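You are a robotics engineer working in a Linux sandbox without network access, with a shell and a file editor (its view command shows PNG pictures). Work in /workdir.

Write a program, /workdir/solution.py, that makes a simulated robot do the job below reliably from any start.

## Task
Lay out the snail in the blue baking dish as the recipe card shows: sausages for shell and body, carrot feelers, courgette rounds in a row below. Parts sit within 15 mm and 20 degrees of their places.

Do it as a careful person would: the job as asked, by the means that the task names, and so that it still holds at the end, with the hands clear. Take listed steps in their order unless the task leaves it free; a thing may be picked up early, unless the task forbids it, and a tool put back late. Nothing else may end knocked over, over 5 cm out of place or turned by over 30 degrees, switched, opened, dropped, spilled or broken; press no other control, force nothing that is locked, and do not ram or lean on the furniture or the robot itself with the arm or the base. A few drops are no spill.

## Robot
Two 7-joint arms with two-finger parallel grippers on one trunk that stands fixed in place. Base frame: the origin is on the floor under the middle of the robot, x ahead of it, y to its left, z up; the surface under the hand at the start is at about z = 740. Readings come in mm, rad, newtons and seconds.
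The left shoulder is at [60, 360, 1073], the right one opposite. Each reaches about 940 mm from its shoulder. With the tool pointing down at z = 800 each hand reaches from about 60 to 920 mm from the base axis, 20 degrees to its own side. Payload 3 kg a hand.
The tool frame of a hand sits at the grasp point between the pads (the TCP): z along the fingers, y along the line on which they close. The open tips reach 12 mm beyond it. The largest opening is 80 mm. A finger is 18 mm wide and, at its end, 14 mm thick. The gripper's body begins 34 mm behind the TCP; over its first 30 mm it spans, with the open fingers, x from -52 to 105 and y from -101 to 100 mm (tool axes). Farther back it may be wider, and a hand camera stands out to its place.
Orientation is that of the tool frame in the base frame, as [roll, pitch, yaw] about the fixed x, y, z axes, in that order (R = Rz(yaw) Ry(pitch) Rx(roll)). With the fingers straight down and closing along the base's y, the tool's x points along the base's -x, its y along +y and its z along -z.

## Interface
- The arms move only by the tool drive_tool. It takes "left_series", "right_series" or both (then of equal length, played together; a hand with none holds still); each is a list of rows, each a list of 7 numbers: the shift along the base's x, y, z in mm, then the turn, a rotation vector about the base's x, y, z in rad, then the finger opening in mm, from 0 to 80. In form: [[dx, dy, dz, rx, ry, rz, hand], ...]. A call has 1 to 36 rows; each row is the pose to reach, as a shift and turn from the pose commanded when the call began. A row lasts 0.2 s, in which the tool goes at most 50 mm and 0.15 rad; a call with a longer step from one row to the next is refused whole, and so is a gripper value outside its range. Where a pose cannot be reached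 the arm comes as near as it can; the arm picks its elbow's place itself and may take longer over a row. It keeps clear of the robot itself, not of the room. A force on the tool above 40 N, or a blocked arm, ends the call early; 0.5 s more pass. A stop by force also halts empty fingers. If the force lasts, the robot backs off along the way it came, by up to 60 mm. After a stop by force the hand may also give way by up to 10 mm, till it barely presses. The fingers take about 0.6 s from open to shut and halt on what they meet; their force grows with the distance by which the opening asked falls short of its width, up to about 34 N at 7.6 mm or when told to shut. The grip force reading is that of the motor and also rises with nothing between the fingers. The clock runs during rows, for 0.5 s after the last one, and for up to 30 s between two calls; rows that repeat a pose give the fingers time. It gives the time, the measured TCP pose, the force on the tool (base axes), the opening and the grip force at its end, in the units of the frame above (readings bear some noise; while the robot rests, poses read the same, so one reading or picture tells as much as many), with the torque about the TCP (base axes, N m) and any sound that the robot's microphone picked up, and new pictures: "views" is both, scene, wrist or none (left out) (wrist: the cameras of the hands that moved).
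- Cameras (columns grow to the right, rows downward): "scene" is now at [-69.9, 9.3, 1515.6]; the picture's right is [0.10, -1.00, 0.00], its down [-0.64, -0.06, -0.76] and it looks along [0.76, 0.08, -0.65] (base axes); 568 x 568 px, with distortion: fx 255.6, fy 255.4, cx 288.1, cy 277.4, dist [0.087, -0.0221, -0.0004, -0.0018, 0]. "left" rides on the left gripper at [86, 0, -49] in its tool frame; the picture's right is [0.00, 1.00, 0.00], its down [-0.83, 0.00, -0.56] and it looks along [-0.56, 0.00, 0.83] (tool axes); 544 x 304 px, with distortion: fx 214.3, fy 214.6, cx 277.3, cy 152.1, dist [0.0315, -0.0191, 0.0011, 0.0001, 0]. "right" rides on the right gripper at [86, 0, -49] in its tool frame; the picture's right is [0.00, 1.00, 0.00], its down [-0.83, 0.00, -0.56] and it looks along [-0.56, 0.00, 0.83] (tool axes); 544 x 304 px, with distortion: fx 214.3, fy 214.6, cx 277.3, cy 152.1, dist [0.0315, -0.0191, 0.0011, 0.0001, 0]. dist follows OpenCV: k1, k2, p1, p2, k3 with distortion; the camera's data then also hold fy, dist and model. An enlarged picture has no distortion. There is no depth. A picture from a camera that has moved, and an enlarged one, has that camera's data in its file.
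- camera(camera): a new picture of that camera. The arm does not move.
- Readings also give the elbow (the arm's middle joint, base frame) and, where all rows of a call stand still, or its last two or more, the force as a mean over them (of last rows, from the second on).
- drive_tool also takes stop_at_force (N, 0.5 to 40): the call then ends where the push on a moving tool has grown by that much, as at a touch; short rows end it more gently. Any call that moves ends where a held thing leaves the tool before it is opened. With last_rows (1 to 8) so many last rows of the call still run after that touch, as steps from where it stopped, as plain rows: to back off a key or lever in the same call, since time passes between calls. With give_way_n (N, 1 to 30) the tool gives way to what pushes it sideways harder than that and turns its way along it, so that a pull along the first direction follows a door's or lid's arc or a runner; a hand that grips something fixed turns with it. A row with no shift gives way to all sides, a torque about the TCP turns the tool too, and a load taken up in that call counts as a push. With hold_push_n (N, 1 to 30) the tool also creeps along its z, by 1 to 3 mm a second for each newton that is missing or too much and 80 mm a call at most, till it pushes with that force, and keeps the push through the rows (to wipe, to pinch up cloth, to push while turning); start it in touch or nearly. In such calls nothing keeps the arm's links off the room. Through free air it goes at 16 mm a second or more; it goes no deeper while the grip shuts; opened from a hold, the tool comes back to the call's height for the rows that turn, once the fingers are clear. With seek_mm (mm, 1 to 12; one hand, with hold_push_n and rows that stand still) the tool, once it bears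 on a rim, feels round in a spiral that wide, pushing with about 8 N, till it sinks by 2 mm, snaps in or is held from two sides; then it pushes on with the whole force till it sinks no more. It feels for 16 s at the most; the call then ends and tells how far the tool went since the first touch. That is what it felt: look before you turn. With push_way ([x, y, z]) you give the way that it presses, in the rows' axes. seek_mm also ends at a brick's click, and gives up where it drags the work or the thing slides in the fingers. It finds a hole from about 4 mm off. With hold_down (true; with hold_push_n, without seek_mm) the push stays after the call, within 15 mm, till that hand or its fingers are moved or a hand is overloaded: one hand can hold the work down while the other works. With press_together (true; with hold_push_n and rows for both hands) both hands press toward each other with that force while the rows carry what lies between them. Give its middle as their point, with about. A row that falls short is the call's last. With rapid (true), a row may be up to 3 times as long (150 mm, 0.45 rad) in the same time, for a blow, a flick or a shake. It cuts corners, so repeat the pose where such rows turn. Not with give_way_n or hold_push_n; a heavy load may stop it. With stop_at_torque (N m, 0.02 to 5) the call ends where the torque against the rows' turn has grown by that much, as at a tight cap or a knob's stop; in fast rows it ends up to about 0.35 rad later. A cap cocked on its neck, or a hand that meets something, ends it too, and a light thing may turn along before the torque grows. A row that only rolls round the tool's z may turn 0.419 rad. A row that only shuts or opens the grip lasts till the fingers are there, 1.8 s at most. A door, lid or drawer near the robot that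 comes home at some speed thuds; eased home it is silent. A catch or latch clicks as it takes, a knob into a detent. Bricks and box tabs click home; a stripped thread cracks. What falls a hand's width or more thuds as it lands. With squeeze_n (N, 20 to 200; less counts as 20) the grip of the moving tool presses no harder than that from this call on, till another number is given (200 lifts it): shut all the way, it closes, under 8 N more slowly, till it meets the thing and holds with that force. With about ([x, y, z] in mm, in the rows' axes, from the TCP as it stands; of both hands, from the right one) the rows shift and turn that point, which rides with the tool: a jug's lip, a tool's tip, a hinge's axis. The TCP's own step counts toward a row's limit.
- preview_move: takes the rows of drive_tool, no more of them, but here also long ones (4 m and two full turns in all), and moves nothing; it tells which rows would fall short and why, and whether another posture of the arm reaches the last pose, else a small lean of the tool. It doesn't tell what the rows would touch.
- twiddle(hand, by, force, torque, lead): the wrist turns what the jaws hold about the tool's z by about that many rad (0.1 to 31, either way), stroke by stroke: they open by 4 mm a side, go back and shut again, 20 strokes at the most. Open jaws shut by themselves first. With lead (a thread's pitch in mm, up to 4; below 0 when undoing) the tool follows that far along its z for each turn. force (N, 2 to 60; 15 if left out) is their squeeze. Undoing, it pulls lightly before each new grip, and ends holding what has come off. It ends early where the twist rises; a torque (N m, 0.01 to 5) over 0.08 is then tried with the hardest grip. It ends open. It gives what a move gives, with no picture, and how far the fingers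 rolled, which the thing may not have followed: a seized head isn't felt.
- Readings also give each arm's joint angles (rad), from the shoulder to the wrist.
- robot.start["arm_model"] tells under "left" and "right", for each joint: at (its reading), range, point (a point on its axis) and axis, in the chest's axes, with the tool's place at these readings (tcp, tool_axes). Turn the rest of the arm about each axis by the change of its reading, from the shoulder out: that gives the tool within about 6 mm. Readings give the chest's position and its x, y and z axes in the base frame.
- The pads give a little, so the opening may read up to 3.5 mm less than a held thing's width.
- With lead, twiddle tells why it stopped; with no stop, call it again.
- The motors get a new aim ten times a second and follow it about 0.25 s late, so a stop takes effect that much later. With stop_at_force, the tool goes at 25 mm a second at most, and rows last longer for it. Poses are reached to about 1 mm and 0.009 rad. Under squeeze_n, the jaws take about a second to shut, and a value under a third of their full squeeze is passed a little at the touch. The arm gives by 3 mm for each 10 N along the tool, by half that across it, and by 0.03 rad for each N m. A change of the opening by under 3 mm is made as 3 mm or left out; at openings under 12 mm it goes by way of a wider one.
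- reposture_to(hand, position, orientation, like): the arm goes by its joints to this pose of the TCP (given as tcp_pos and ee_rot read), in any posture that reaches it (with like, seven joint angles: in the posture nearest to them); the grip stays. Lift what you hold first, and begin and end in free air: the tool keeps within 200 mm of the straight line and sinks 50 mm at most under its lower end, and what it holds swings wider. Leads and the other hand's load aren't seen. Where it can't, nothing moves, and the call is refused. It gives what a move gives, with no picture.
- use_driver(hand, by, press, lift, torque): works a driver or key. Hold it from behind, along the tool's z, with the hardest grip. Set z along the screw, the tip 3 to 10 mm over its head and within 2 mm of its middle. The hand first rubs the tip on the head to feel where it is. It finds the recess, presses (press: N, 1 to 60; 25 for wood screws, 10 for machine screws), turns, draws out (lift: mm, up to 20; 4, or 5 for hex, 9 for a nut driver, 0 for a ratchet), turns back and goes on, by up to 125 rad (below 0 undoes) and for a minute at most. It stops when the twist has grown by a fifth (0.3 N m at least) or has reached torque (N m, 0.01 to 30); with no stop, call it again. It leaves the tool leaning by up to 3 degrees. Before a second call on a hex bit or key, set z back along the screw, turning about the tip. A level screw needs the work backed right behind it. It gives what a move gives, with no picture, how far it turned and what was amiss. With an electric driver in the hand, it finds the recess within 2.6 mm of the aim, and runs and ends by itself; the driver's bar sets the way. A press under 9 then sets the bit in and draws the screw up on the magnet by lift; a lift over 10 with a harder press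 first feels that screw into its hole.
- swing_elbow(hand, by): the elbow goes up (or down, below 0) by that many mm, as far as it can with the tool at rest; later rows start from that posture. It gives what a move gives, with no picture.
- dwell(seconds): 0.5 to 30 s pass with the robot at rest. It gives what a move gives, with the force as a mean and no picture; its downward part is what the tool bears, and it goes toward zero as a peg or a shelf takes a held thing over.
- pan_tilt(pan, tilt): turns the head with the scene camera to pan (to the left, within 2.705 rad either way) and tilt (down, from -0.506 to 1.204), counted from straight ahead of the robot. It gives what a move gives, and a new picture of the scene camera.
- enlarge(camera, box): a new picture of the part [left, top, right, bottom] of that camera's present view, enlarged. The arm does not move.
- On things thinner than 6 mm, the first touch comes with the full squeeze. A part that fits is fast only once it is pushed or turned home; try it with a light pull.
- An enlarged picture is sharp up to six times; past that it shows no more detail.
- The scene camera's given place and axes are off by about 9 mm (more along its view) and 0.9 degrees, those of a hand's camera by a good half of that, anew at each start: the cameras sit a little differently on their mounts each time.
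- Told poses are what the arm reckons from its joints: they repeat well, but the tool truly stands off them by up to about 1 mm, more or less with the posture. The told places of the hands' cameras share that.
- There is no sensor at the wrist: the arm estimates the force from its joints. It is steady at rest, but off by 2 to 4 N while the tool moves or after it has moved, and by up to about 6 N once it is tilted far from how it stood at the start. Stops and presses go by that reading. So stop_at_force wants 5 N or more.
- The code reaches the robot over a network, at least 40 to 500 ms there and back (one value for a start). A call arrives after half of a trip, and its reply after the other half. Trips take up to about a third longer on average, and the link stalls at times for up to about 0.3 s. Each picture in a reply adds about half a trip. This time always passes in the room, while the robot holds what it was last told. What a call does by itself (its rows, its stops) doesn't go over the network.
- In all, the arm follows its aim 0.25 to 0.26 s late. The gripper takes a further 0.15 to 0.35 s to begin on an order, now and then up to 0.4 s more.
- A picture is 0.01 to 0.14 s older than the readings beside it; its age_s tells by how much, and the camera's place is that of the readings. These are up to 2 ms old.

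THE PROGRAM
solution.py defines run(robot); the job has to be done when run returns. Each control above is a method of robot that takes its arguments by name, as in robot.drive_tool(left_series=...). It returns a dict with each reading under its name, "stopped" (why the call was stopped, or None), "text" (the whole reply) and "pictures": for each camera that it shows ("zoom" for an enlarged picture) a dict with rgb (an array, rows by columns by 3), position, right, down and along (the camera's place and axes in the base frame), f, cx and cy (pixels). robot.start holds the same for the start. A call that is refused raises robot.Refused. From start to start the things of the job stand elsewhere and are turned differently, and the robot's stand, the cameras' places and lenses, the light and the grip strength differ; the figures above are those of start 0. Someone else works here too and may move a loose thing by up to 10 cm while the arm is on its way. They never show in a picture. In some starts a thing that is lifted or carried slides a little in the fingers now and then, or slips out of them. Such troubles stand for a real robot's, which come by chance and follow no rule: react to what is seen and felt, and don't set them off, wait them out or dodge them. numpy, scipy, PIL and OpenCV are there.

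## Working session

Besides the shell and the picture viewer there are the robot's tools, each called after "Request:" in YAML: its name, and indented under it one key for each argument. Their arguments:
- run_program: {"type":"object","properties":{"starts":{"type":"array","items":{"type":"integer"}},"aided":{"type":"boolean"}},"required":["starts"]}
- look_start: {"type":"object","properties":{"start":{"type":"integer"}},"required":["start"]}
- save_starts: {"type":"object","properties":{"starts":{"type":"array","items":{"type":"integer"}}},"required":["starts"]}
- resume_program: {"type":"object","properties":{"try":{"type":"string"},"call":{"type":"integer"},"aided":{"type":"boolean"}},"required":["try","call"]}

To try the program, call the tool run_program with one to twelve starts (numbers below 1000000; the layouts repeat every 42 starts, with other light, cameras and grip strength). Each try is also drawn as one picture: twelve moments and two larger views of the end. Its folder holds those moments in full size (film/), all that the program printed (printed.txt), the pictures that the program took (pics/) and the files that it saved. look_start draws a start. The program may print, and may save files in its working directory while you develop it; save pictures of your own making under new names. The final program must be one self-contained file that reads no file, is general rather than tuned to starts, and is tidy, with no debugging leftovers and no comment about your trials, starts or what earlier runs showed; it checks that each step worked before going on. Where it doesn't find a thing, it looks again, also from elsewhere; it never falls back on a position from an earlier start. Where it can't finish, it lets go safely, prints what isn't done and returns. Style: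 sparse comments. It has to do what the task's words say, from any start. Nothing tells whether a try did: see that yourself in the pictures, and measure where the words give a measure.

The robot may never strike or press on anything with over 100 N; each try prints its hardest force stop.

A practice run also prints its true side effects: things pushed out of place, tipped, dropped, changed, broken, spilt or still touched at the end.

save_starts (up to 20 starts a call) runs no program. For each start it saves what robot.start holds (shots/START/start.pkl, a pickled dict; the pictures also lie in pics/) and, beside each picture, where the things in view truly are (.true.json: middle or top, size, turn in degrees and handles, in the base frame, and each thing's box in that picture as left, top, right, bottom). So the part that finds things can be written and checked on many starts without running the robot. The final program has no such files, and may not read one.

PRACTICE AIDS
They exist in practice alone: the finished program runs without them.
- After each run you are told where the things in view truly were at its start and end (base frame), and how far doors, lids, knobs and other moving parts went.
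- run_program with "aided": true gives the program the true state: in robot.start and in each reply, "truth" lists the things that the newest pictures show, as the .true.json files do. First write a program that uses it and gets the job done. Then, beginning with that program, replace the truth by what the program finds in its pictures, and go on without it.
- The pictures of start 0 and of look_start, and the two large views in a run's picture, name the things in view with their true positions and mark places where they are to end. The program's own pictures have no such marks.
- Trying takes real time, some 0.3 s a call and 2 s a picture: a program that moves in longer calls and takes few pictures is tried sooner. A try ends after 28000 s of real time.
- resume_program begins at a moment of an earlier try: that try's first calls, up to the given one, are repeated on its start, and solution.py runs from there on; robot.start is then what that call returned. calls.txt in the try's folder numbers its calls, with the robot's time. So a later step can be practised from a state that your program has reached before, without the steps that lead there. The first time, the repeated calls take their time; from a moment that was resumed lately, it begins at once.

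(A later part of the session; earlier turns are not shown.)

View /workdir/runs/003_start0/film.png

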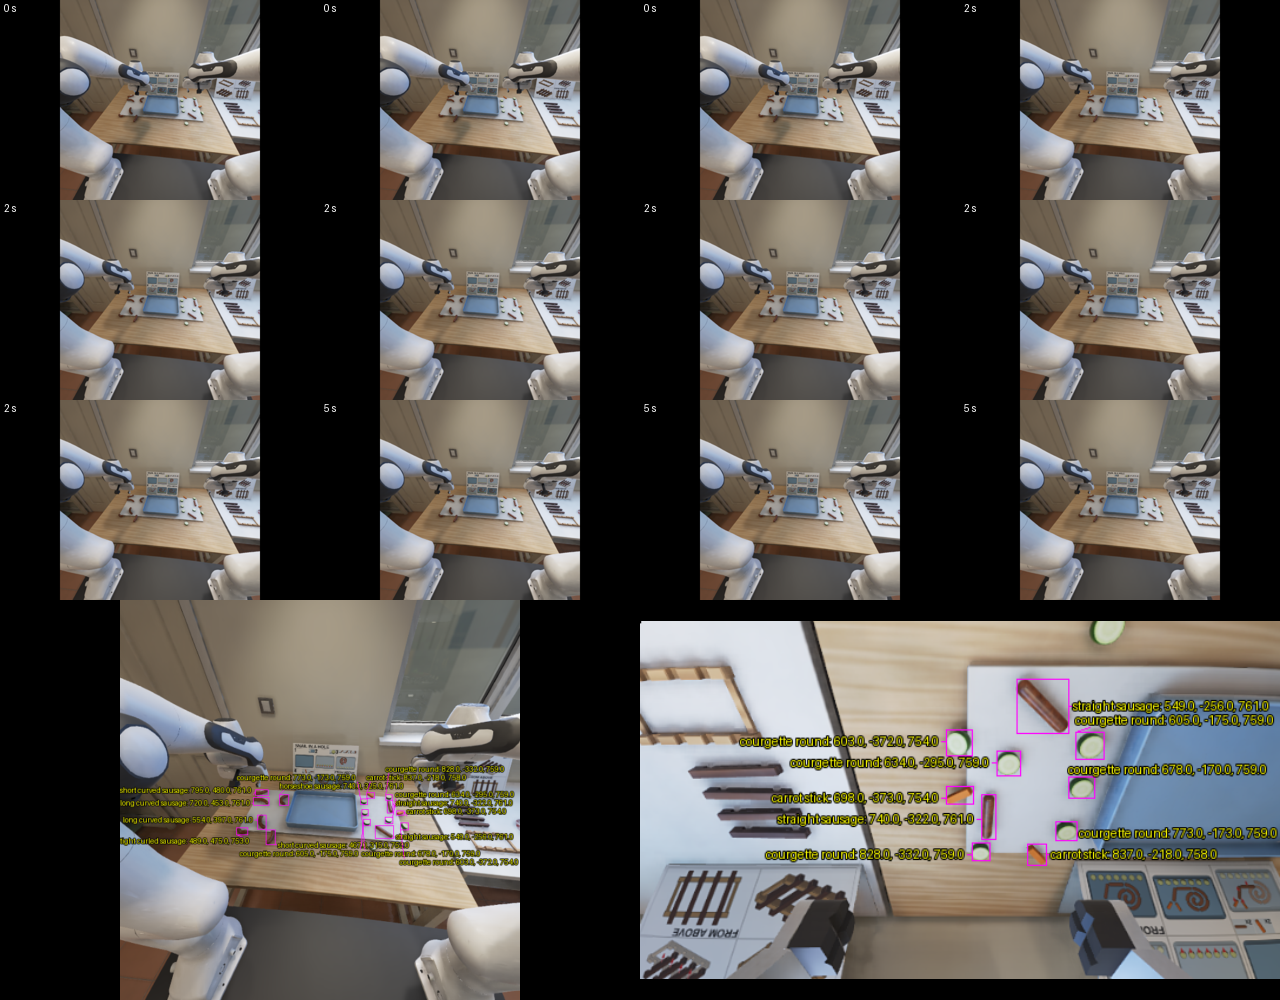

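View /workdir/runs/003_start0/pics/002_zoom.png

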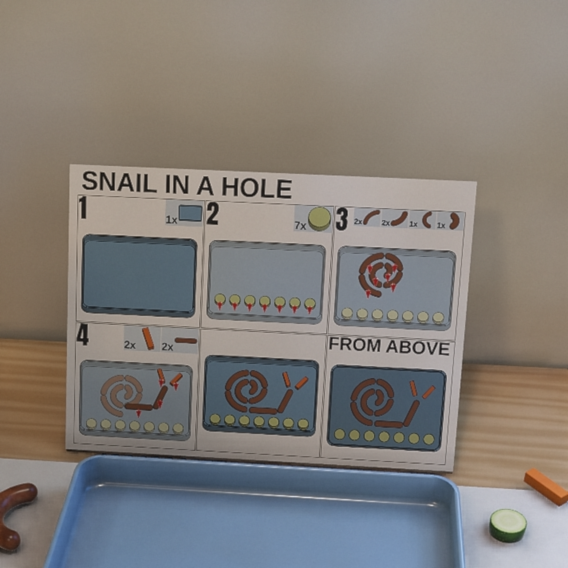

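View /workdir/runs/003_start1/pics/003_zoom.png

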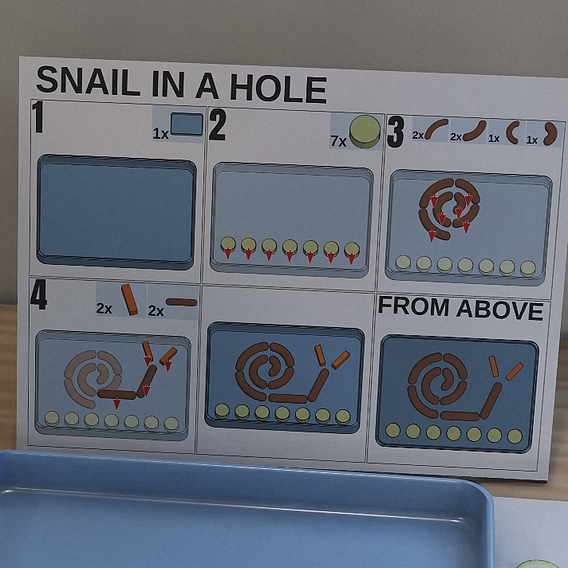

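View /workdir/runs/003_start0/pics/004_zoom.png

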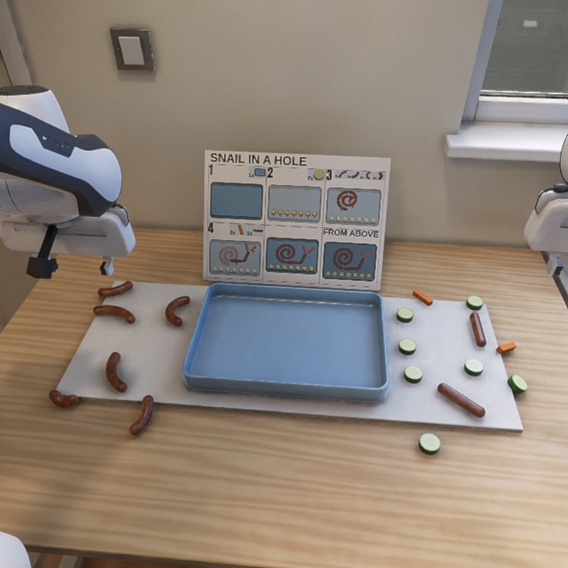

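```bash
cd /workdir; mkdir -p tmp; cat > mont.py <<'E'
import pickle, numpy as np, cv2
ims=[]
for s in range(20):
    d=pickle.load(open(f'shots/{s}/start.pkl','rb'))
    im=d['pictures']['scene']['rgb'][160:380,120:460]
    im=cv2.resize(im,None,fx=1.5,fy=1.5,interpolation=cv2.INTER_CUBIC).copy()
    cv2.putText(im,str(s),(5,20),0,0.7,(255,255,0),2)
    ims.append(im)
    print(s,d['head pan, tilt'],d['left_tcp_pos'],d['right_tcp_pos'],d['pictures']['scene']['position'],d['pictures']['scene']['f'],d['pictures']['left']['f'],d['pictures']['left']['rgb'].shape, d['chest position'])
for k in range(2):
    sub=ims[k*10:k*10+10]+[np.zeros_like(ims[0])]*2
    M=np.vstack([np.hstack(sub[i*3:i*3+3]) for i in range(4)])
    cv2.imwrite(f'tmp/m{k}.png',M[...,::-1])
E
python mont.py
```

```text
0 [0.099, 0.703] [571.4, 249.9, 1005.7] [544.6, -202.5, 1078.9] [ -69.9    9.3 1515.6] 255.6 214.3 (304, 544, 3) [0.0, -0.0, 1072.8]
1 [0.105, 0.756] [598.7, 288.2, 1091.4] [596.3, -297.9, 1040.4] [ -72.5    9.6 1510.7] 278.1 214.3 (304, 544, 3) [-0.1, 0.1, 1073.1]
2 [0.105, 0.976] [658.3, 179.8, 1045.9] [472.3, -242.8, 1004.7] [ -86.1    8.1 1491.9] 260.2 214.3 (304, 544, 3) [-0.0, 0.0, 1073.1]
3 [0.145, 0.853] [601.6, 284.6, 1071.7] [594.2, -178.5, 1090.6] [ -78.4   12.5 1502.1] 229.2 214.3 (304, 544, 3) [0.1, -0.2, 1072.8]
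4 [0.134, 0.667] [460.1, 292.7, 1007.0] [410.7, -591.4, 1017.2] [ -68.7   12.8 1519.1] 287.1 214.3 (304, 544, 3) [-0.3, 0.1, 1073.0]
5 [0.127, 0.798] [579.8, 284.8, 1050.9] [606.5, -165.2, 1064.6] [ -75.1   11.3 1506.8] 263.8 214.3 (304, 544, 3) [0.0, 0.1, 1073.0]
6 [-0.086, 0.843] [571.4, 134.8, 1042.1] [551.4, -427.1, 1032.6] [ -77.    -7.5 1502.5] 286.9 214.3 (304, 544, 3) [-0.0, 0.0, 1072.9]
7 [0.129, 0.668] [536.7, 304.7, 1010.9] [631.3, -185.8, 1025.2] [ -68.7   12.3 1518.9] 273.4 214.3 (304, 544, 3) [0.1, 0.1, 1073.2]
8 [0.243, 0.866] [492.7, 297.9, 1071.4] [639.7, -131.2, 1025.7] [ -80.8   20.5 1501. ] 280.4 214.3 (304, 544, 3) [0.2, -0.0, 1073.1]
9 [0.017, 0.956] [589.6, 163.1, 1022.4] [584.5, -319.1, 1077.7] [-8.4300e+01  1.3000e+00  1.4935e+03] 224.7 214.3 (304, 544, 3) [-0.2, -0.1, 1073.0]
10 [0.054, 0.721] [629.2, 172.0, 1080.6] [578.4, -342.6, 1053.7] [ -70.4    5.  1513.9] 285.1 214.3 (304, 544, 3) [0.1, 0.0, 1073.0]
11 [-0.026, 0.799] [601.0, 240.9, 1071.7] [503.4, -280.2, 1018.8] [ -74.5   -2.4 1506.8] 254.1 214.3 (304, 544, 3) [0.0, 0.0, 1073.0]
12 [-0.01, 0.813] [506.8, 118.5, 1094.5] [482.3, -297.0, 1069.0] [-7.5300e+01 -9.0000e-01  1.5055e+03] 254.1 214.3 (304, 544, 3) [0.2, -0.0, 1073.0]
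13 [0.278, 0.845] [530.8, 323.6, 1019.6] [629.5, -147.7, 1019.6] [ -80.4   23.8 1502.7] 238.0 214.3 (304, 544, 3) [0.1, -0.2, 1073.1]
14 [0.099, 0.852] [632.9, 212.0, 1034.7] [570.9, -325.1, 1102.0] [ -77.9    8.6 1502.1] 283.7 214.3 (304, 544, 3) [-0.1, -0.0, 1072.9]
15 [0.012, 0.637] [633.3, 164.0, 992.6] [577.3, -296.6, 1052.6] [-6.6500e+01  1.2000e+00  1.5221e+03] 212.6 214.3 (304, 544, 3) [0.0, -0.1, 1072.9]
16 [0.15, 0.733] [551.1, 251.6, 993.3] [573.7, -218.0, 1047.1] [ -72.    13.9 1512.9] 264.7 214.3 (304, 544, 3) [-0.0, 0.1, 1073.0]
17 [0.019, 0.775] [657.2, 175.6, 1094.5] [583.6, -373.6, 1088.1] [ -73.1    1.8 1508.9] 221.3 214.3 (304, 544, 3) [-0.1, -0.2, 1073.0]
18 [0.154, 0.7] [533.5, 281.2, 1022.7] [545.8, -147.9, 1009.8] [ -70.3   14.5 1516. ] 221.3 214.3 (304, 544, 3) [-0.0, -0.0, 1073.0]
19 [0.073, 0.906] [509.9, 203.3, 1050.8] [520.7, -232.8, 1090.4] [ -81.2    6.1 1497.4] 276.7 214.3 (304, 544, 3) [0.0, 0.1, 1072.8]
```

View /workdir/tmp/m0.png

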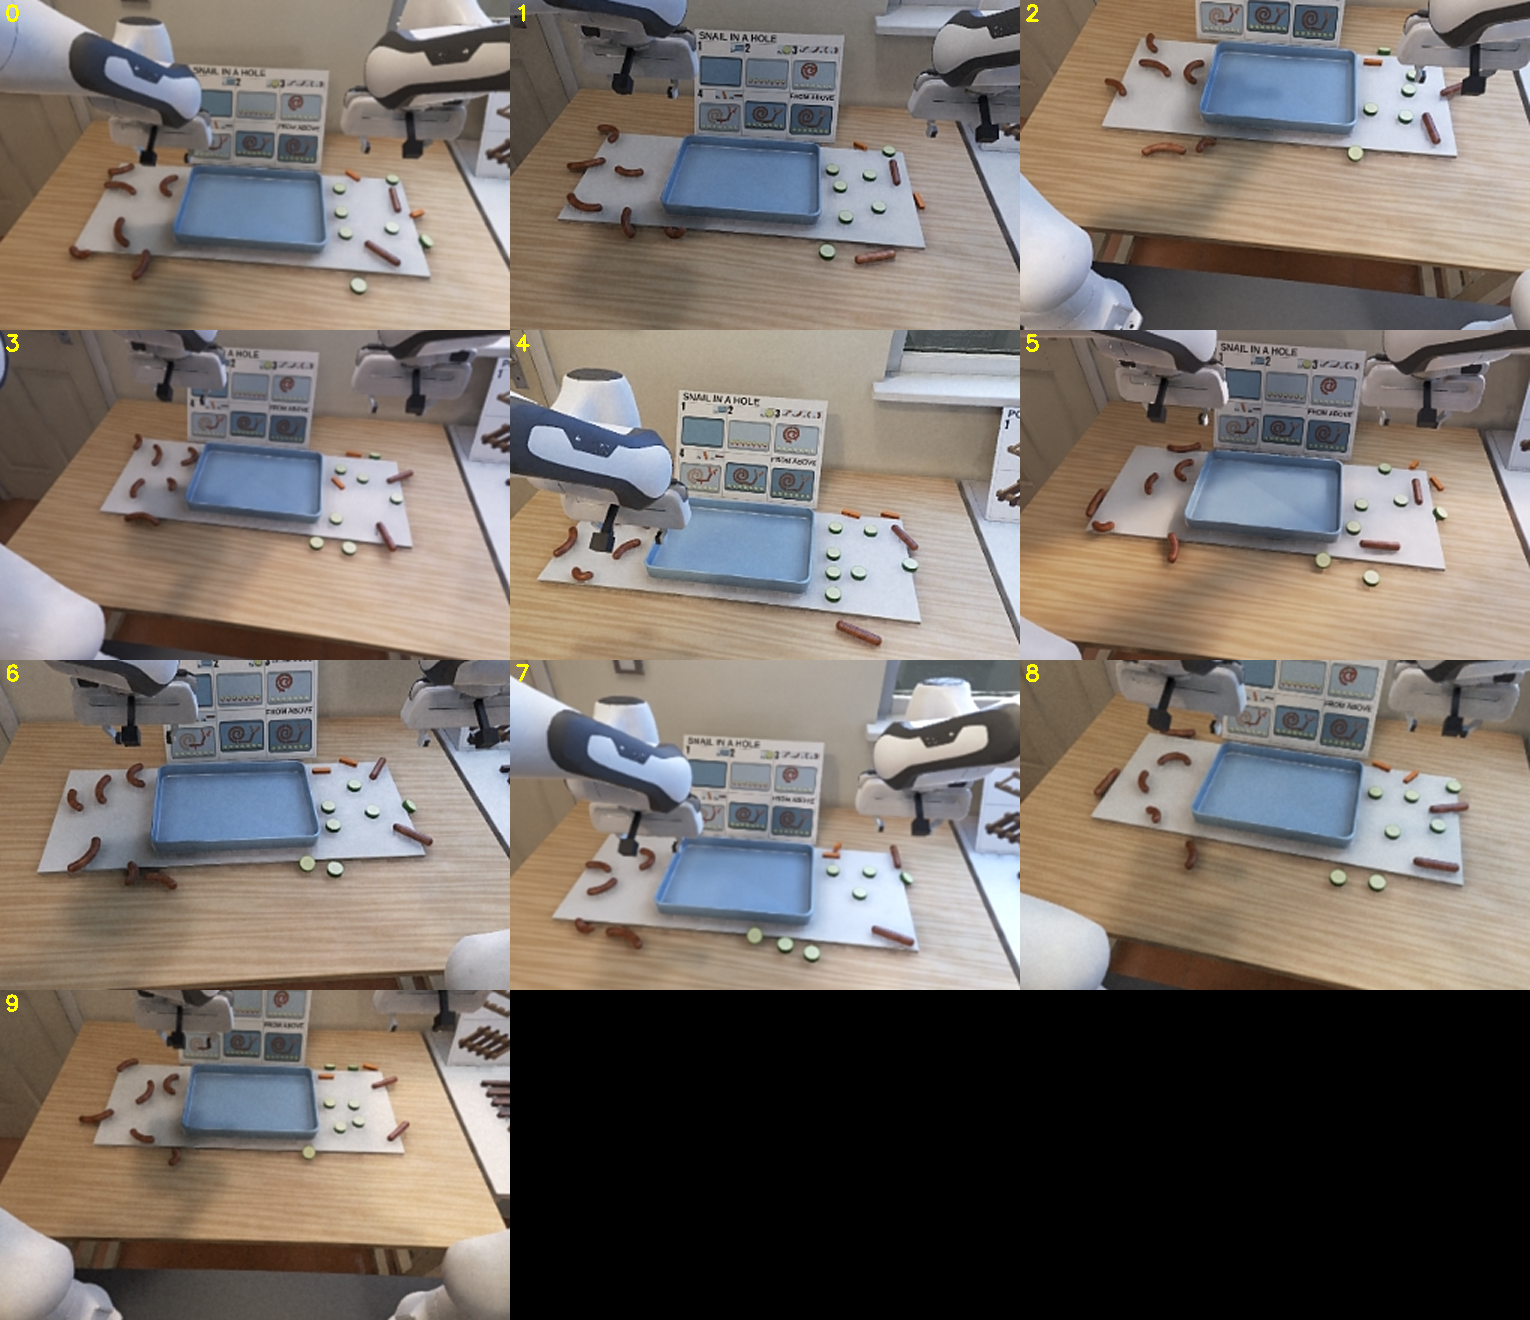

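View /workdir/tmp/m1.png

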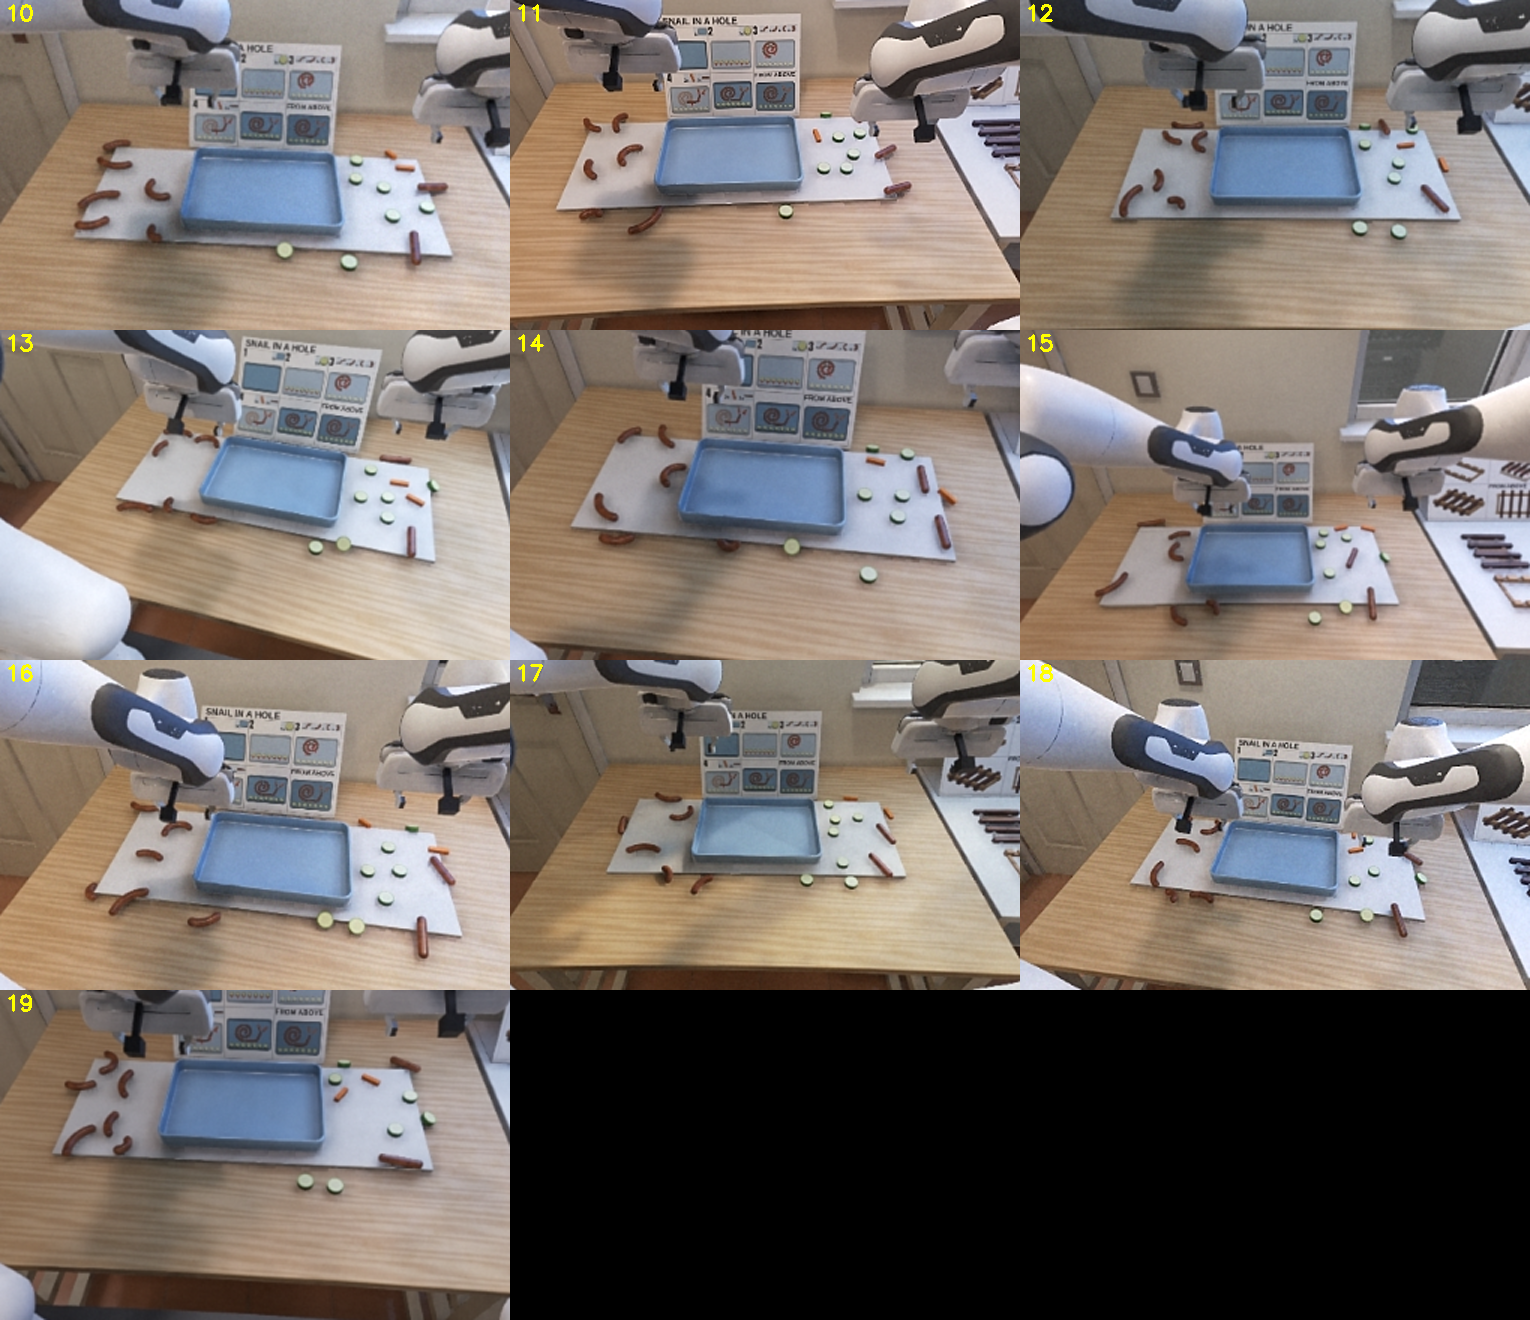

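```bash
cd /workdir; cat > stats.py <<'E'
import json, numpy as np, collections
by=collections.defaultdict(list)
for s in range(20):
    seen={}
    for c in ['scene','left','right']:
        for t in json.load(open(f'shots/{s}/pics/000_{c}.true.json'))['things']:
            seen[(t['name'],tuple(t['centre']))]=t
    print(s,len(seen), collections.Counter(k[0] for k in seen).most_common(2))
    for t in seen.values(): by[t['name']].append((s,t))
for n,l in by.items():
    C=np.array([t['centre'] for s,t in l])
    print(n,l[0][1]['size'],set(tuple(t['size']) for s,t in l),C.min(0),C.max(0))
    print('   ',[(s,t['tilt'],int(t['centre'][2])) for s,t in l if t['tilt']!=0])
    print('   flat z',collections.Counter(int(t['centre'][2]) for s,t in l if t['tilt']==0))
E
python stats.py
cat > solution.py <<'E'
import numpy as np
from scipy.spatial.transform import Rotation as Rot
def go(robot,st,hand,p,R,op=80,**kw):
    p0=np.array(st[hand+'_tcp_pos']); R0=Rot.from_euler('xyz',st[hand+'_ee_rot'])
    d=np.array(p)-p0; rv=(R*R0.inv()).as_rotvec()
    n=int(max(np.linalg.norm(d)/40,np.linalg.norm(rv)/.12))+1
    rows=[list(d*i/n)+list(rv*i/n)+[op] for i in range(1,n+1)]
    rows+= [rows[-1]]
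    return robot.drive_tool(**{hand+'_series':rows},**kw)
def run(robot):
    r=robot.drive_tool(left_series=[[0,40*i,0,0,0,0,80] for i in range(1,5)])
    D=Rot.from_euler('xyz',[np.pi,0,np.pi])
    r=go(robot,r,'right',[760,-30,900],Rot.from_euler('y',-35,degrees=True)*D,views='both')
    print(r['text'])
    r=robot.enlarge(camera="right", box=[150,20,400,160])
    r=robot.enlarge(camera="right", box=[150,100,400,240])
    r=robot.enlarge(camera="right", box=[0,0,544,304])
E
```

```text
0 16 [('courgette round', 6), ('short curved sausage', 2)]
1 16 [('courgette round', 6), ('short curved sausage', 2)]
2 16 [('courgette round', 6), ('short curved sausage', 2)]
3 16 [('courgette round', 6), ('short curved sausage', 2)]
4 16 [('courgette round', 6), ('short curved sausage', 2)]
5 16 [('courgette round', 6), ('short curved sausage', 2)]
6 16 [('courgette round', 6), ('short curved sausage', 2)]
7 16 [('courgette round', 6), ('short curved sausage', 2)]
8 16 [('courgette round', 6), ('short curved sausage', 2)]
9 16 [('courgette round', 6), ('short curved sausage', 2)]
10 16 [('courgette round', 6), ('short curved sausage', 2)]
11 16 [('courgette round', 6), ('short curved sausage', 2)]
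12 16 [('courgette round', 6), ('short curved sausage', 2)]
13 16 [('courgette round', 6), ('short curved sausage', 2)]
14 16 [('courgette round', 6), ('short curved sausage', 2)]
15 16 [('courgette round', 6), ('short curved sausage', 2)]
16 16 [('courgette round', 6), ('short curved sausage', 2)]
17 16 [('courgette round', 6), ('short curved sausage', 2)]
18 16 [('courgette round', 6), ('short curved sausage', 2)]
19 16 [('courgette round', 6), ('short curved sausage', 2)]
tight curled sausage [52.0, 28.0, 18.0] {(52.0, 28.0, 18.0)} [464. 134. 749.] [625. 510. 761.]
    [(0, 52, 753), (1, 45, 752), (6, 45, 754), (7, 45, 752), (13, 1, 761), (14, 45, 752), (15, 24, 756), (17, 41, 758)]
   flat z Counter({761: 7, 749: 5})
horseshoe sausage [90.0, 45.0, 18.0] {(90.0, 45.0, 18.0)} [688. 219. 761.] [877. 540. 761.]
    []
   flat z Counter({761: 20})
short curved sausage [78.0, 27.0, 18.0] {(78.0, 27.0, 18.0)} [446. 138. 749.] [897. 597. 761.]
    [(0, 44, 753), (1, 23, 760), (5, 45, 753), (17, 44, 752), (18, 40, 758)]
   flat z Counter({761: 27, 749: 8})
long curved sausage [102.0, 31.0, 18.0] {(102.0, 31.0, 18.0)} [449. 269. 749.] [908. 616. 761.]
    [(1, 26, 759), (2, 180, 749), (3, 46, 755), (5, 41, 754), (8, 20, 757), (8, 44, 754), (9, 13, 759), (11, 32, 760), (15, 44, 754), (16, 14, 758)]
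   flat z Counter({761: 25, 749: 5})
straight sausage [95.0, 19.0, 18.0] {(95.0, 19.0, 18.0)} [ 481. -443.  749.] [ 863. -128.  761.]
    [(1, 180, 749), (2, 15, 757), (10, 15, 759), (11, 18, 760), (11, 17, 759), (12, 16, 760), (13, 44, 749), (15, 16, 760), (16, 12, 757), (18, 13, 758), (19, 16, 758)]
   flat z Counter({761: 28, 749: 1})
carrot stick [50.0, 13.0, 13.0] {(50.0, 13.0, 13.0)} [ 689. -476.  746.] [911. -68. 758.]
    [(0, 20, 754), (1, 21, 755), (3, 24, 753), (4, 90, 746), (5, 90, 746), (5, 17, 754), (7, 23, 756), (9, 90, 746), (10, 20, 755), (12, 90, 746), (14, 19, 754), (16, 19, 754), (17, 90, 746), (17, 24, 753)]
   flat z Counter({758: 25, 746: 1})
courgette round [36.0, 36.0, 14.0] {(36.0, 36.0, 14.0)} [ 446. -468.  747.] [900. 108. 759.]
    [(0, 25, 754), (2, 22, 753), (2, 33, 755), (3, 26, 754), (5, 25, 754), (6, 31, 755), (6, 25, 754), (7, 32, 755), (7, 35, 756), (9, 26, 754), (9, 31, 755), (11, 29, 755), (12, 27, 754), (13, 35, 756), (13, 38, 756), (14, 22, 753), (14, 34, 756), (15, 34, 756), (16, 33, 755), (16, 26, 754), (18, 24, 754), (18, 35, 756), (18, 26, 754), (19, 26, 754), (19, 22, 753)]
   flat z Counter({759: 81, 747: 14})
```

Request:
run_program:
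  starts: [0]

```text
start 0: the program ran to its end; ended at 7 s after 5 calls; force stops 0; side effects: none; picture: runs/004_start0/film.png
truly, at the start (base frame, mm): tight curled sausage middle [489.0, 475.0, 753.0], turned 84.0 degrees; horseshoe sausage middle [740.0, 325.0, 761.0], turned 0.0 degrees; short curved sausage middle [467.0, 315.0, 753.0], turned 172.0 degrees; short curved sausage middle [795.0, 480.0, 761.0], turned 120.0 degrees; long curved sausage middle [720.0, 453.0, 761.0], turned -104.0 degrees; long curved sausage middle [554.0, 397.0, 761.0], turned 28.0 degrees; straight sausage middle [549.0, -256.0, 761.0], turned -130.0 degrees; straight sausage middle [740.0, -322.0, 761.0], turned 0.0 degrees; carrot stick middle [698.0, -373.0, 754.0], turned 127.0 degrees; carrot stick middle [837.0, -218.0, 758.0], turned 41.0 degrees; courgette round middle [773.0, -173.0, 759.0], turned -42.0 degrees; courgette round middle [634.0, -295.0, 759.0], turned 100.0 degrees; courgette round middle [678.0, -170.0, 759.0], turned 95.0 degrees; courgette round middle [828.0, -332.0, 759.0], turned 49.0 degrees; courgette round middle [605.0, -175.0, 759.0], turned 110.0 degrees; courgette round middle [603.0, -372.0, 754.0], turned -147.0 degrees
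truly, at the end (base frame, mm): tight curled sausage middle [489.0, 475.0, 753.0], turned 84.0 degrees; horseshoe sausage middle [740.0, 325.0, 761.0], turned 0.0 degrees; short curved sausage middle [467.0, 315.0, 753.0], turned 172.0 degrees; short curved sausage middle [795.0, 480.0, 761.0], turned 120.0 degrees; long curved sausage middle [720.0, 453.0, 761.0], turned -104.0 degrees; long curved sausage middle [554.0, 397.0, 761.0], turned 28.0 degrees; straight sausage middle [549.0, -256.0, 761.0], turned -130.0 degrees; straight sausage middle [740.0, -322.0, 761.0], turned 0.0 degrees; carrot stick middle [698.0, -373.0, 754.0], turned 127.0 degrees; carrot stick middle [837.0, -218.0, 758.0], turned 41.0 degrees; courgette round middle [773.0, -173.0, 759.0], turned -42.0 degrees; courgette round middle [634.0, -295.0, 759.0], turned 100.0 degrees; courgette round middle [678.0, -170.0, 759.0], turned 95.0 degrees; courgette round middle [828.0, -332.0, 759.0], turned 49.0 degrees; courgette round middle [605.0, -175.0, 759.0], turned 110.0 degrees; courgette round middle [603.0, -372.0, 754.0], turned -147.0 degrees
time_s: 4.7
left_tcp_pos: [571.3, 409.6, 1005.7]
left_ee_rot: [3.138, -0.002, 3.136]
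left_ft_force: [-1.6, 1.0, 0.5]
left_torque: [-0.12, 0.0, -0.03]
left_opening: 80.0
left_gripper_force: 0.0
left_joint angles: [-0.021, -0.021, -0.073, 2.274, -0.007, 0.89, -0.096]
left_elbow: [135.2, 367.9, 1390.8]
right_tcp_pos: [759.2, -30.1, 900.3]
right_ee_rot: [-3.138, 0.613, -3.14]
right_ft_force: [-1.6, -1.0, -0.4]
right_torque: [0.1, -0.19, -0.03]
right_opening: 80.0
right_gripper_force: 0.1
right_joint angles: [0.552, 0.723, -0.147, 1.637, -0.637, 0.288, 1.038]
right_elbow: [296.0, -228.1, 1255.9]
right joints allow a turn about the tool's z of: [2.094, -4.887]
chest position: [0.0, -0.0, 1072.8]
chest axes: [[1.0, 0.0001, 0.0], [-0.0001, 1.0, 0.0], [0.0, 0.0, 1.0]]
head pan, tilt: [0.099, 0.703]
```

View /workdir/runs/004_start0/pics/005_zoom.png

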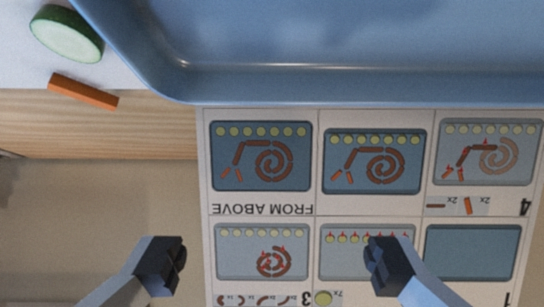

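View /workdir/runs/004_start0/pics/003_zoom.png

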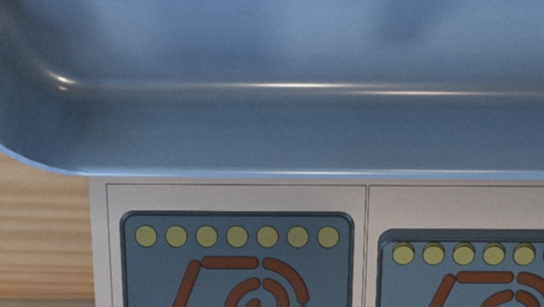

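```bash
cd /workdir; ls runs/004_start0/pics; cat runs/004_start0/pics/00[2345]*.json
```

```text
000_left.json
000_left.png
000_right.json
000_right.png
000_scene.json
000_scene.png
002_right.json
002_right.png
002_scene.json
002_scene.png
003_zoom.json
003_zoom.png
004_zoom.json
004_zoom.png
005_zoom.json
005_zoom.png
{"position": [660.9, -29.6, 891.7], "right": [-0.0003, 1.0, -0.0034], "down": [0.3529, 0.0034, 0.9356], "along": [0.9356, -0.0009, -0.3529], "f": 214.3, "cx": 277.3, "cy": 152.1, "fy": 214.6, "dist": [0.0315, -0.0191, 0.0011, 0.0001, 0], "model": "radial", "age_s": 0.028}{"position": [-69.9, 9.4, 1515.6], "right": [0.0987, -0.9951, 0.0], "down": [-0.6437, -0.0638, -0.7626], "along": [0.7588, 0.0753, -0.6469], "f": 255.6, "cx": 288.1, "cy": 277.4, "fy": 255.4, "dist": [0.087, -0.0221, -0.0004, -0.0018, 0], "model": "radial", "age_s": 0.029}{"position": [660.8, -29.4, 891.8], "right": [-0.0005, 1.0, -0.0035], "down": [0.353, 0.0035, 0.9356], "along": [0.9356, -0.0007, -0.353], "f": 470.3, "cx": 276.9, "cy": 288.5, "age_s": 0.036}{"position": [660.8, -29.4, 891.8], "right": [-0.0005, 1.0, -0.0036], "down": [0.353, 0.0036, 0.9356], "along": [0.9356, -0.0008, -0.353], "f": 470.3, "cx": 276.9, "cy": 114.8, "age_s": 0.028}{"position": [660.8, -29.4, 891.8], "right": [-0.0005, 1.0, -0.0035], "down": [0.353, 0.0035, 0.9356], "along": [0.9356, -0.0008, -0.353], "f": 208.6, "cx": 278.6, "cy": 154.5, "age_s": 0.023}
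```

```bash
cd /workdir; cat > solution.py <<'E'
import numpy as np
from scipy.spatial.transform import Rotation as Rot
def go(robot,st,hand,p,R,op=80,**kw):
    p0=np.array(st[hand+'_tcp_pos']); R0=Rot.from_euler('xyz',st[hand+'_ee_rot'])
    d=np.array(p)-p0; rv=(R*R0.inv()).as_rotvec()
    n=int(max(np.linalg.norm(d)/40,np.linalg.norm(rv)/.12))+1
    rows=[list(d*i/n)+list(rv*i/n)+[op] for i in range(1,n+1)]
    rows+= [rows[-1]]
    return robot.drive_tool(**{hand+'_series':rows},**kw)
def run(robot):
    r=robot.drive_tool(left_series=[[0,45*i,0,0,0,0,80] for i in range(1,6)])
    D=Rot.from_euler('xyz',[np.pi,0,np.pi])
    Ry=lambda a: Rot.from_euler('y',a,degrees=True)
    Rz=lambda a: Rot.from_euler('z',a,degrees=True)
    r=go(robot,r,'right',[760,-30,900],Ry(-35)*D,views='wrist')
    r=robot.enlarge(camera="right", box=[190,108,340,200])
    r=robot.enlarge(camera="right", box=[200,215,335,300])
    r=robot.enlarge(camera="right", box=[420,110,544,220])
    r=go(robot,r,'right',[660,50,1000],Ry(34)*D,views='wrist')
    print(r['text'])
    r=go(robot,r,'right',[600,50,1000],D,views='wrist')
    r=go(robot,r,'right',[600,-50,900],D,views='wrist')
    r=go(robot,r,'right',[600,150,900],D,views='wrist')
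    r=go(robot,r,'right',[660,50,800],D,op=20,views='wrist')
    r=robot.drive_tool(right_series=[[0,0,-2*i,0,0,0,20] for i in range(1,30)],stop_at_force=6,views='both')
    print(r['text'])
    r=robot.dwell(seconds=1); print(r['text'])
    r=go(robot,r,'right',[660,50,850],D,op=20)
    r=go(robot,r,'right',[520,-330,850],D,op=20,views='wrist')
    r=go(robot,r,'right',[520,-330,785],D,op=20,views='wrist')
    r=robot.drive_tool(right_series=[[0,0,-2*i,0,0,0,20] for i in range(1,30)],stop_at_force=6,views='both')
    print(r['text'])
    r=go(robot,r,'right',[520,-330,850],D,op=20,views='wrist')
E
```

```text
(no output)
```

Request:
run_program:
  starts: [0]
  aided: true

```text
start 0: the program crashed; ended at 8 s after 5 calls; force stops 0; side effects: none; picture: runs/005_start0/film.png
truly, at the start (base frame, mm): tight curled sausage middle [489.0, 475.0, 753.0], turned 84.0 degrees; horseshoe sausage middle [740.0, 325.0, 761.0], turned 0.0 degrees; short curved sausage middle [467.0, 315.0, 753.0], turned 172.0 degrees; short curved sausage middle [795.0, 480.0, 761.0], turned 120.0 degrees; long curved sausage middle [720.0, 453.0, 761.0], turned -104.0 degrees; long curved sausage middle [554.0, 397.0, 761.0], turned 28.0 degrees; straight sausage middle [549.0, -256.0, 761.0], turned -130.0 degrees; straight sausage middle [740.0, -322.0, 761.0], turned 0.0 degrees; carrot stick middle [698.0, -373.0, 754.0], turned 127.0 degrees; carrot stick middle [837.0, -218.0, 758.0], turned 41.0 degrees; courgette round middle [773.0, -173.0, 759.0], turned -42.0 degrees; courgette round middle [634.0, -295.0, 759.0], turned 100.0 degrees; courgette round middle [678.0, -170.0, 759.0], turned 95.0 degrees; courgette round middle [828.0, -332.0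, 759.0], turned 49.0 degrees; courgette round middle [605.0, -175.0, 759.0], turned 110.0 degrees; courgette round middle [603.0, -372.0, 754.0], turned -147.0 degrees
truly, at the end (base frame, mm): tight curled sausage middle [489.0, 475.0, 753.0], turned 84.0 degrees; horseshoe sausage middle [740.0, 325.0, 761.0], turned 0.0 degrees; short curved sausage middle [467.0, 315.0, 753.0], turned 172.0 degrees; short curved sausage middle [795.0, 480.0, 761.0], turned 120.0 degrees; long curved sausage middle [720.0, 453.0, 761.0], turned -104.0 degrees; long curved sausage middle [554.0, 397.0, 761.0], turned 28.0 degrees; straight sausage middle [549.0, -256.0, 761.0], turned -130.0 degrees; straight sausage middle [740.0, -322.0, 761.0], turned 0.0 degrees; carrot stick middle [698.0, -373.0, 754.0], turned 127.0 degrees; carrot stick middle [837.0, -218.0, 758.0], turned 41.0 degrees; courgette round middle [773.0, -173.0, 759.0], turned -42.0 degrees; courgette round middle [634.0, -295.0, 759.0], turned 100.0 degrees; courgette round middle [678.0, -170.0, 759.0], turned 95.0 degrees; courgette round middle [828.0, -332.0, 759.0], turned 49.0 degrees; courgette round middle [605.0, -175.0, 759.0], turned 110.0 degrees; courgette round middle [603.0, -372.0, 754.0], turned -147.0 degrees
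Traceback (most recent call last):
  File "solution.py", line 19, in run
    r=go(robot,r,'right',[660,50,1000],Ry(34)*D,views='wrist')
  File "solution.py", line 4, in go
    p0=np.array(st[hand+'_tcp_pos']); R0=Rot.from_euler('xyz',st[hand+'_ee_rot'])
                ~~^^^^^^^^^^^^^^^^^
KeyError: 'right_tcp_pos'
```

```bash
cd /workdir; sed -i 's/r=robot.enlarge/robot.enlarge/' solution.py
```

```text
(no output)
```

Request:
run_program:
  starts: [0]
  aided: true

```text
start 0: the program ran to its end; ended at 39 s after 17 calls; force stops 0; side effects: none; picture: runs/006_start0/film.png
truly, at the start (base frame, mm): tight curled sausage middle [489.0, 475.0, 753.0], turned 84.0 degrees; horseshoe sausage middle [740.0, 325.0, 761.0], turned 0.0 degrees; short curved sausage middle [467.0, 315.0, 753.0], turned 172.0 degrees; short curved sausage middle [795.0, 480.0, 761.0], turned 120.0 degrees; long curved sausage middle [720.0, 453.0, 761.0], turned -104.0 degrees; long curved sausage middle [554.0, 397.0, 761.0], turned 28.0 degrees; straight sausage middle [549.0, -256.0, 761.0], turned -130.0 degrees; straight sausage middle [740.0, -322.0, 761.0], turned 0.0 degrees; carrot stick middle [698.0, -373.0, 754.0], turned 127.0 degrees; carrot stick middle [837.0, -218.0, 758.0], turned 41.0 degrees; courgette round middle [773.0, -173.0, 759.0], turned -42.0 degrees; courgette round middle [634.0, -295.0, 759.0], turned 100.0 degrees; courgette round middle [678.0, -170.0, 759.0], turned 95.0 degrees; courgette round middle [828.0, -332.0, 759.0], turned 49.0 degrees; courgette round middle [605.0, -175.0, 759.0], turned 110.0 degrees; courgette round middle [603.0, -372.0, 754.0], turned -147.0 degrees
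truly, at the end (base frame, mm): tight curled sausage middle [489.0, 475.0, 753.0], turned 84.0 degrees; horseshoe sausage middle [740.0, 325.0, 761.0], turned 0.0 degrees; short curved sausage middle [467.0, 315.0, 753.0], turned 172.0 degrees; short curved sausage middle [795.0, 480.0, 761.0], turned 120.0 degrees; long curved sausage middle [720.0, 453.0, 761.0], turned -104.0 degrees; long curved sausage middle [554.0, 397.0, 761.0], turned 28.0 degrees; straight sausage middle [549.0, -256.0, 761.0], turned -130.0 degrees; straight sausage middle [740.0, -322.0, 761.0], turned 0.0 degrees; carrot stick middle [698.0, -373.0, 754.0], turned 127.0 degrees; carrot stick middle [837.0, -218.0, 758.0], turned 41.0 degrees; courgette round middle [773.0, -173.0, 759.0], turned -42.0 degrees; courgette round middle [634.0, -295.0, 759.0], turned 100.0 degrees; courgette round middle [678.0, -170.0, 759.0], turned 95.0 degrees; courgette round middle [828.0, -332.0, 759.0], turned 49.0 degrees; courgette round middle [605.0, -175.0, 759.0], turned 110.0 degrees; courgette round middle [603.0, -372.0, 754.0], turned -147.0 degrees
gles: [-0.084, 0.009, -0.136, 2.238, -0.003, 0.897, -0.223]
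left_elbow: [142.9, 378.0, 1388.0]
right_tcp_pos: [659.9, 50.7, 770.4]
right_ee_rot: [3.138, 0.001, 3.142]
right_ft_force: [-1.7, -2.4, 0.2]
right_torque: [0.26, -0.09, 0.26]
right_opening: 19.9
right_gripper_force: 0.0
right_joint angles: [0.38, 0.99, 0.286, 1.375, -0.326, 0.822, 0.766]
right_elbow: [337.0, -224.0, 1181.0]
right joints allow a turn about the tool's z of: [1.745, -4.712]
chest position: [0.0, -0.0, 1072.8]
chest axes: [[1.0, 0.0, 0.0], [0.0, 1.0, 0.0], [0.0, 0.0, 1.0]]
head pan, tilt: [0.099, 0.703]
stopped in row 19 (right hand): the force on the tool changed by as much as was asked; the commanded pose now lies on the row's line, as far along as the tool got
time_s: 26.1
left_tcp_pos: [571.6, 474.7, 1005.5]
left_ee_rot: [3.138, -0.002, 3.136]
left_ft_force: [0.6, 0.5, 0.0]
left_mean force: [0.54, 0.5, 0.0]
left_torque: [-0.13, 0.14, 0.04]
left_opening: 80.0
left_gripper_force: 0.1
left_joint angles: [-0.084, 0.009, -0.136, 2.238, -0.003, 0.897, -0.223]
left_elbow: [142.9, 378.0, 1388.0]
right_tcp_pos: [659.9, 50.6, 770.4]
right_ee_rot: [3.138, 0.001, 3.142]
right_ft_force: [-1.6, -2.5, 0.3]
right_mean force: [-1.68, -2.41, 0.25]
right_torque: [0.28, -0.08, 0.26]
right_opening: 19.9
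right_gripper_force: 0.0
right_joint angles: [0.379, 0.99, 0.288, 1.375, -0.326, 0.82, 0.766]
right_elbow: [337.0, -224.0, 1181.0]
chest position: [0.0, -0.0, 1072.8]
chest axes: [[1.0, 0.0, 0.0], [0.0, 1.0, 0.0], [0.0, 0.0, 1.0]]
head pan, tilt: [0.099, 0.703]
time_s: 36.5
left_tcp_pos: [571.7, 474.7, 1005.2]
left_ee_rot: [3.138, -0.002, 3.137]
left_ft_force: [0.9, 0.8, -1.2]
left_torque: [-0.07, 0.31, 0.02]
left_opening: 80.0
left_gripper_force: 0.0
left_joint angles: [-0.084, 0.009, -0.136, 2.238, -0.003, 0.897, -0.223]
left_elbow: [143.0, 378.0, 1387.9]
right_tcp_pos: [519.7, -330.1, 764.5]
right_ee_rot: [-3.14, -0.002, -3.141]
right_ft_force: [-2.4, -1.7, 2.0]
right_torque: [0.14, -0.14, 0.08]
right_opening: 19.9
right_gripper_force: 0.0
right_joint angles: [-0.162, 0.436, 0.173, 2.478, -0.311, 0.246, 0.295]
right_elbow: [267.0, -380.0, 1324.9]
right joints allow a turn about the tool's z of: [2.793, -4.538]
chest position: [0.0, -0.0, 1072.8]
chest axes: [[1.0, 0.0, 0.0], [0.0, 1.0, 0.0], [0.0, 0.0, 1.0]]
head pan, tilt: [0.099, 0.703]
stopped in row 12 (right hand): the force on the tool changed by as much as was asked; the commanded pose now lies on the row's line, as far along as the tool got
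```

```bash
cd /workdir; ls runs/006_start0/pics/*.png | xargs -n1 basename | tr '\n' ' '; python -c "
import cv2,numpy as np
p='runs/006_start0/pics/'
a=cv2.imread(p+'003_zoom.png'); print(a.shape)
cv2.imwrite('tmp/a.png',cv2.resize(a[::-1,::-1],None,fx=2,fy=2,interpolation=cv2.INTER_CUBIC))
L=[cv2.imread(p+n+'.png') for n in ['004_zoom','005_zoom','006_right','007_right','008_right','009_right','010_right','014_right']]
L=[cv2.resize(x,(544,304)) for x in L]
cv2.imwrite('tmp/b.png',np.vstack([np.hstack(L[i:i+2]) for i in range(0,8,2)]))
"
```

```text
000_left.png 000_right.png 000_scene.png 002_right.png 003_zoom.png 005_zoom.png 006_zoom.png 007_right.png 008_right.png 010_right.png 011_right.png 012_right.png 014_right.png 014_scene.png 017_right.png 019_right.png 020_right.png 020_scene.png 021_right.png (307, 544, 3)[ WARN:0@0.053] global loadsave.cpp:275 findDecoder imread_('runs/006_start0/pics/004_zoom.png'): can't open/read file: check file path/integrity
[ WARN:0@0.060] global loadsave.cpp:275 findDecoder imread_('runs/006_start0/pics/006_right.png'): can't open/read file: check file path/integrity
[ WARN:0@0.072] global loadsave.cpp:275 findDecoder imread_('runs/006_start0/pics/009_right.png'): can't open/read file: check file path/integrity
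Traceback (most recent call last):
  File "<string>", line 7, in <module>
    L=[cv2.resize(x,(544,304)) for x in L]
       ~~~~~~~~~~^^^^^^^^^^^^^
cv2.error: OpenCV(4.12.0) /io/opencv/modules/imgproc/src/resize.cpp:4208: error: (-215:Assertion failed) !ssize.empty() in function 'resize'
```

View /workdir/tmp/a.png

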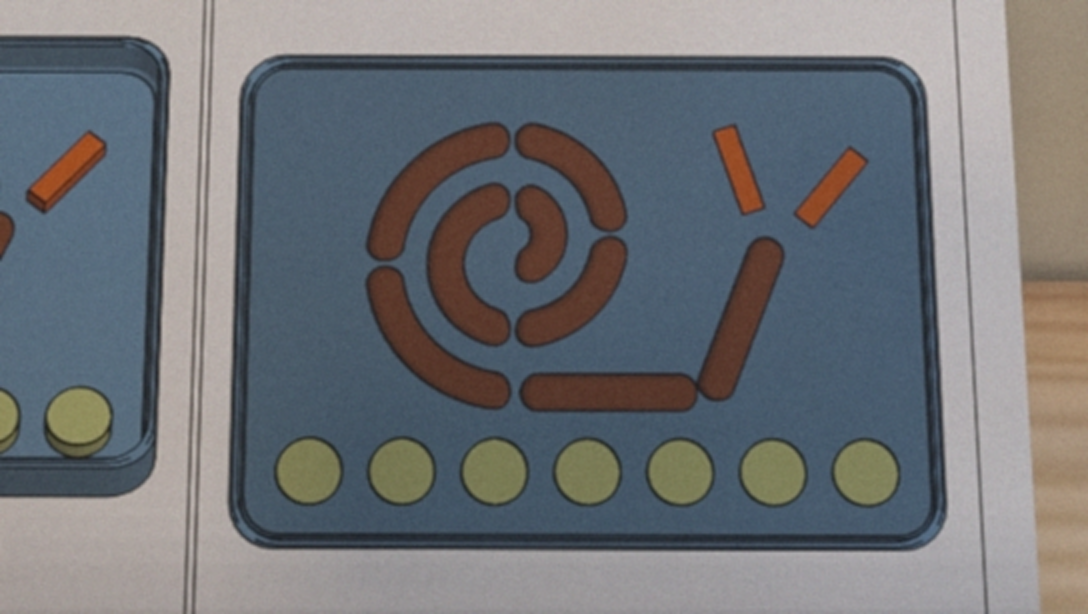

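View /workdir/tmp/b.png

```text
The path /workdir/tmp/b.png does not exist. Please provide a valid path.
```

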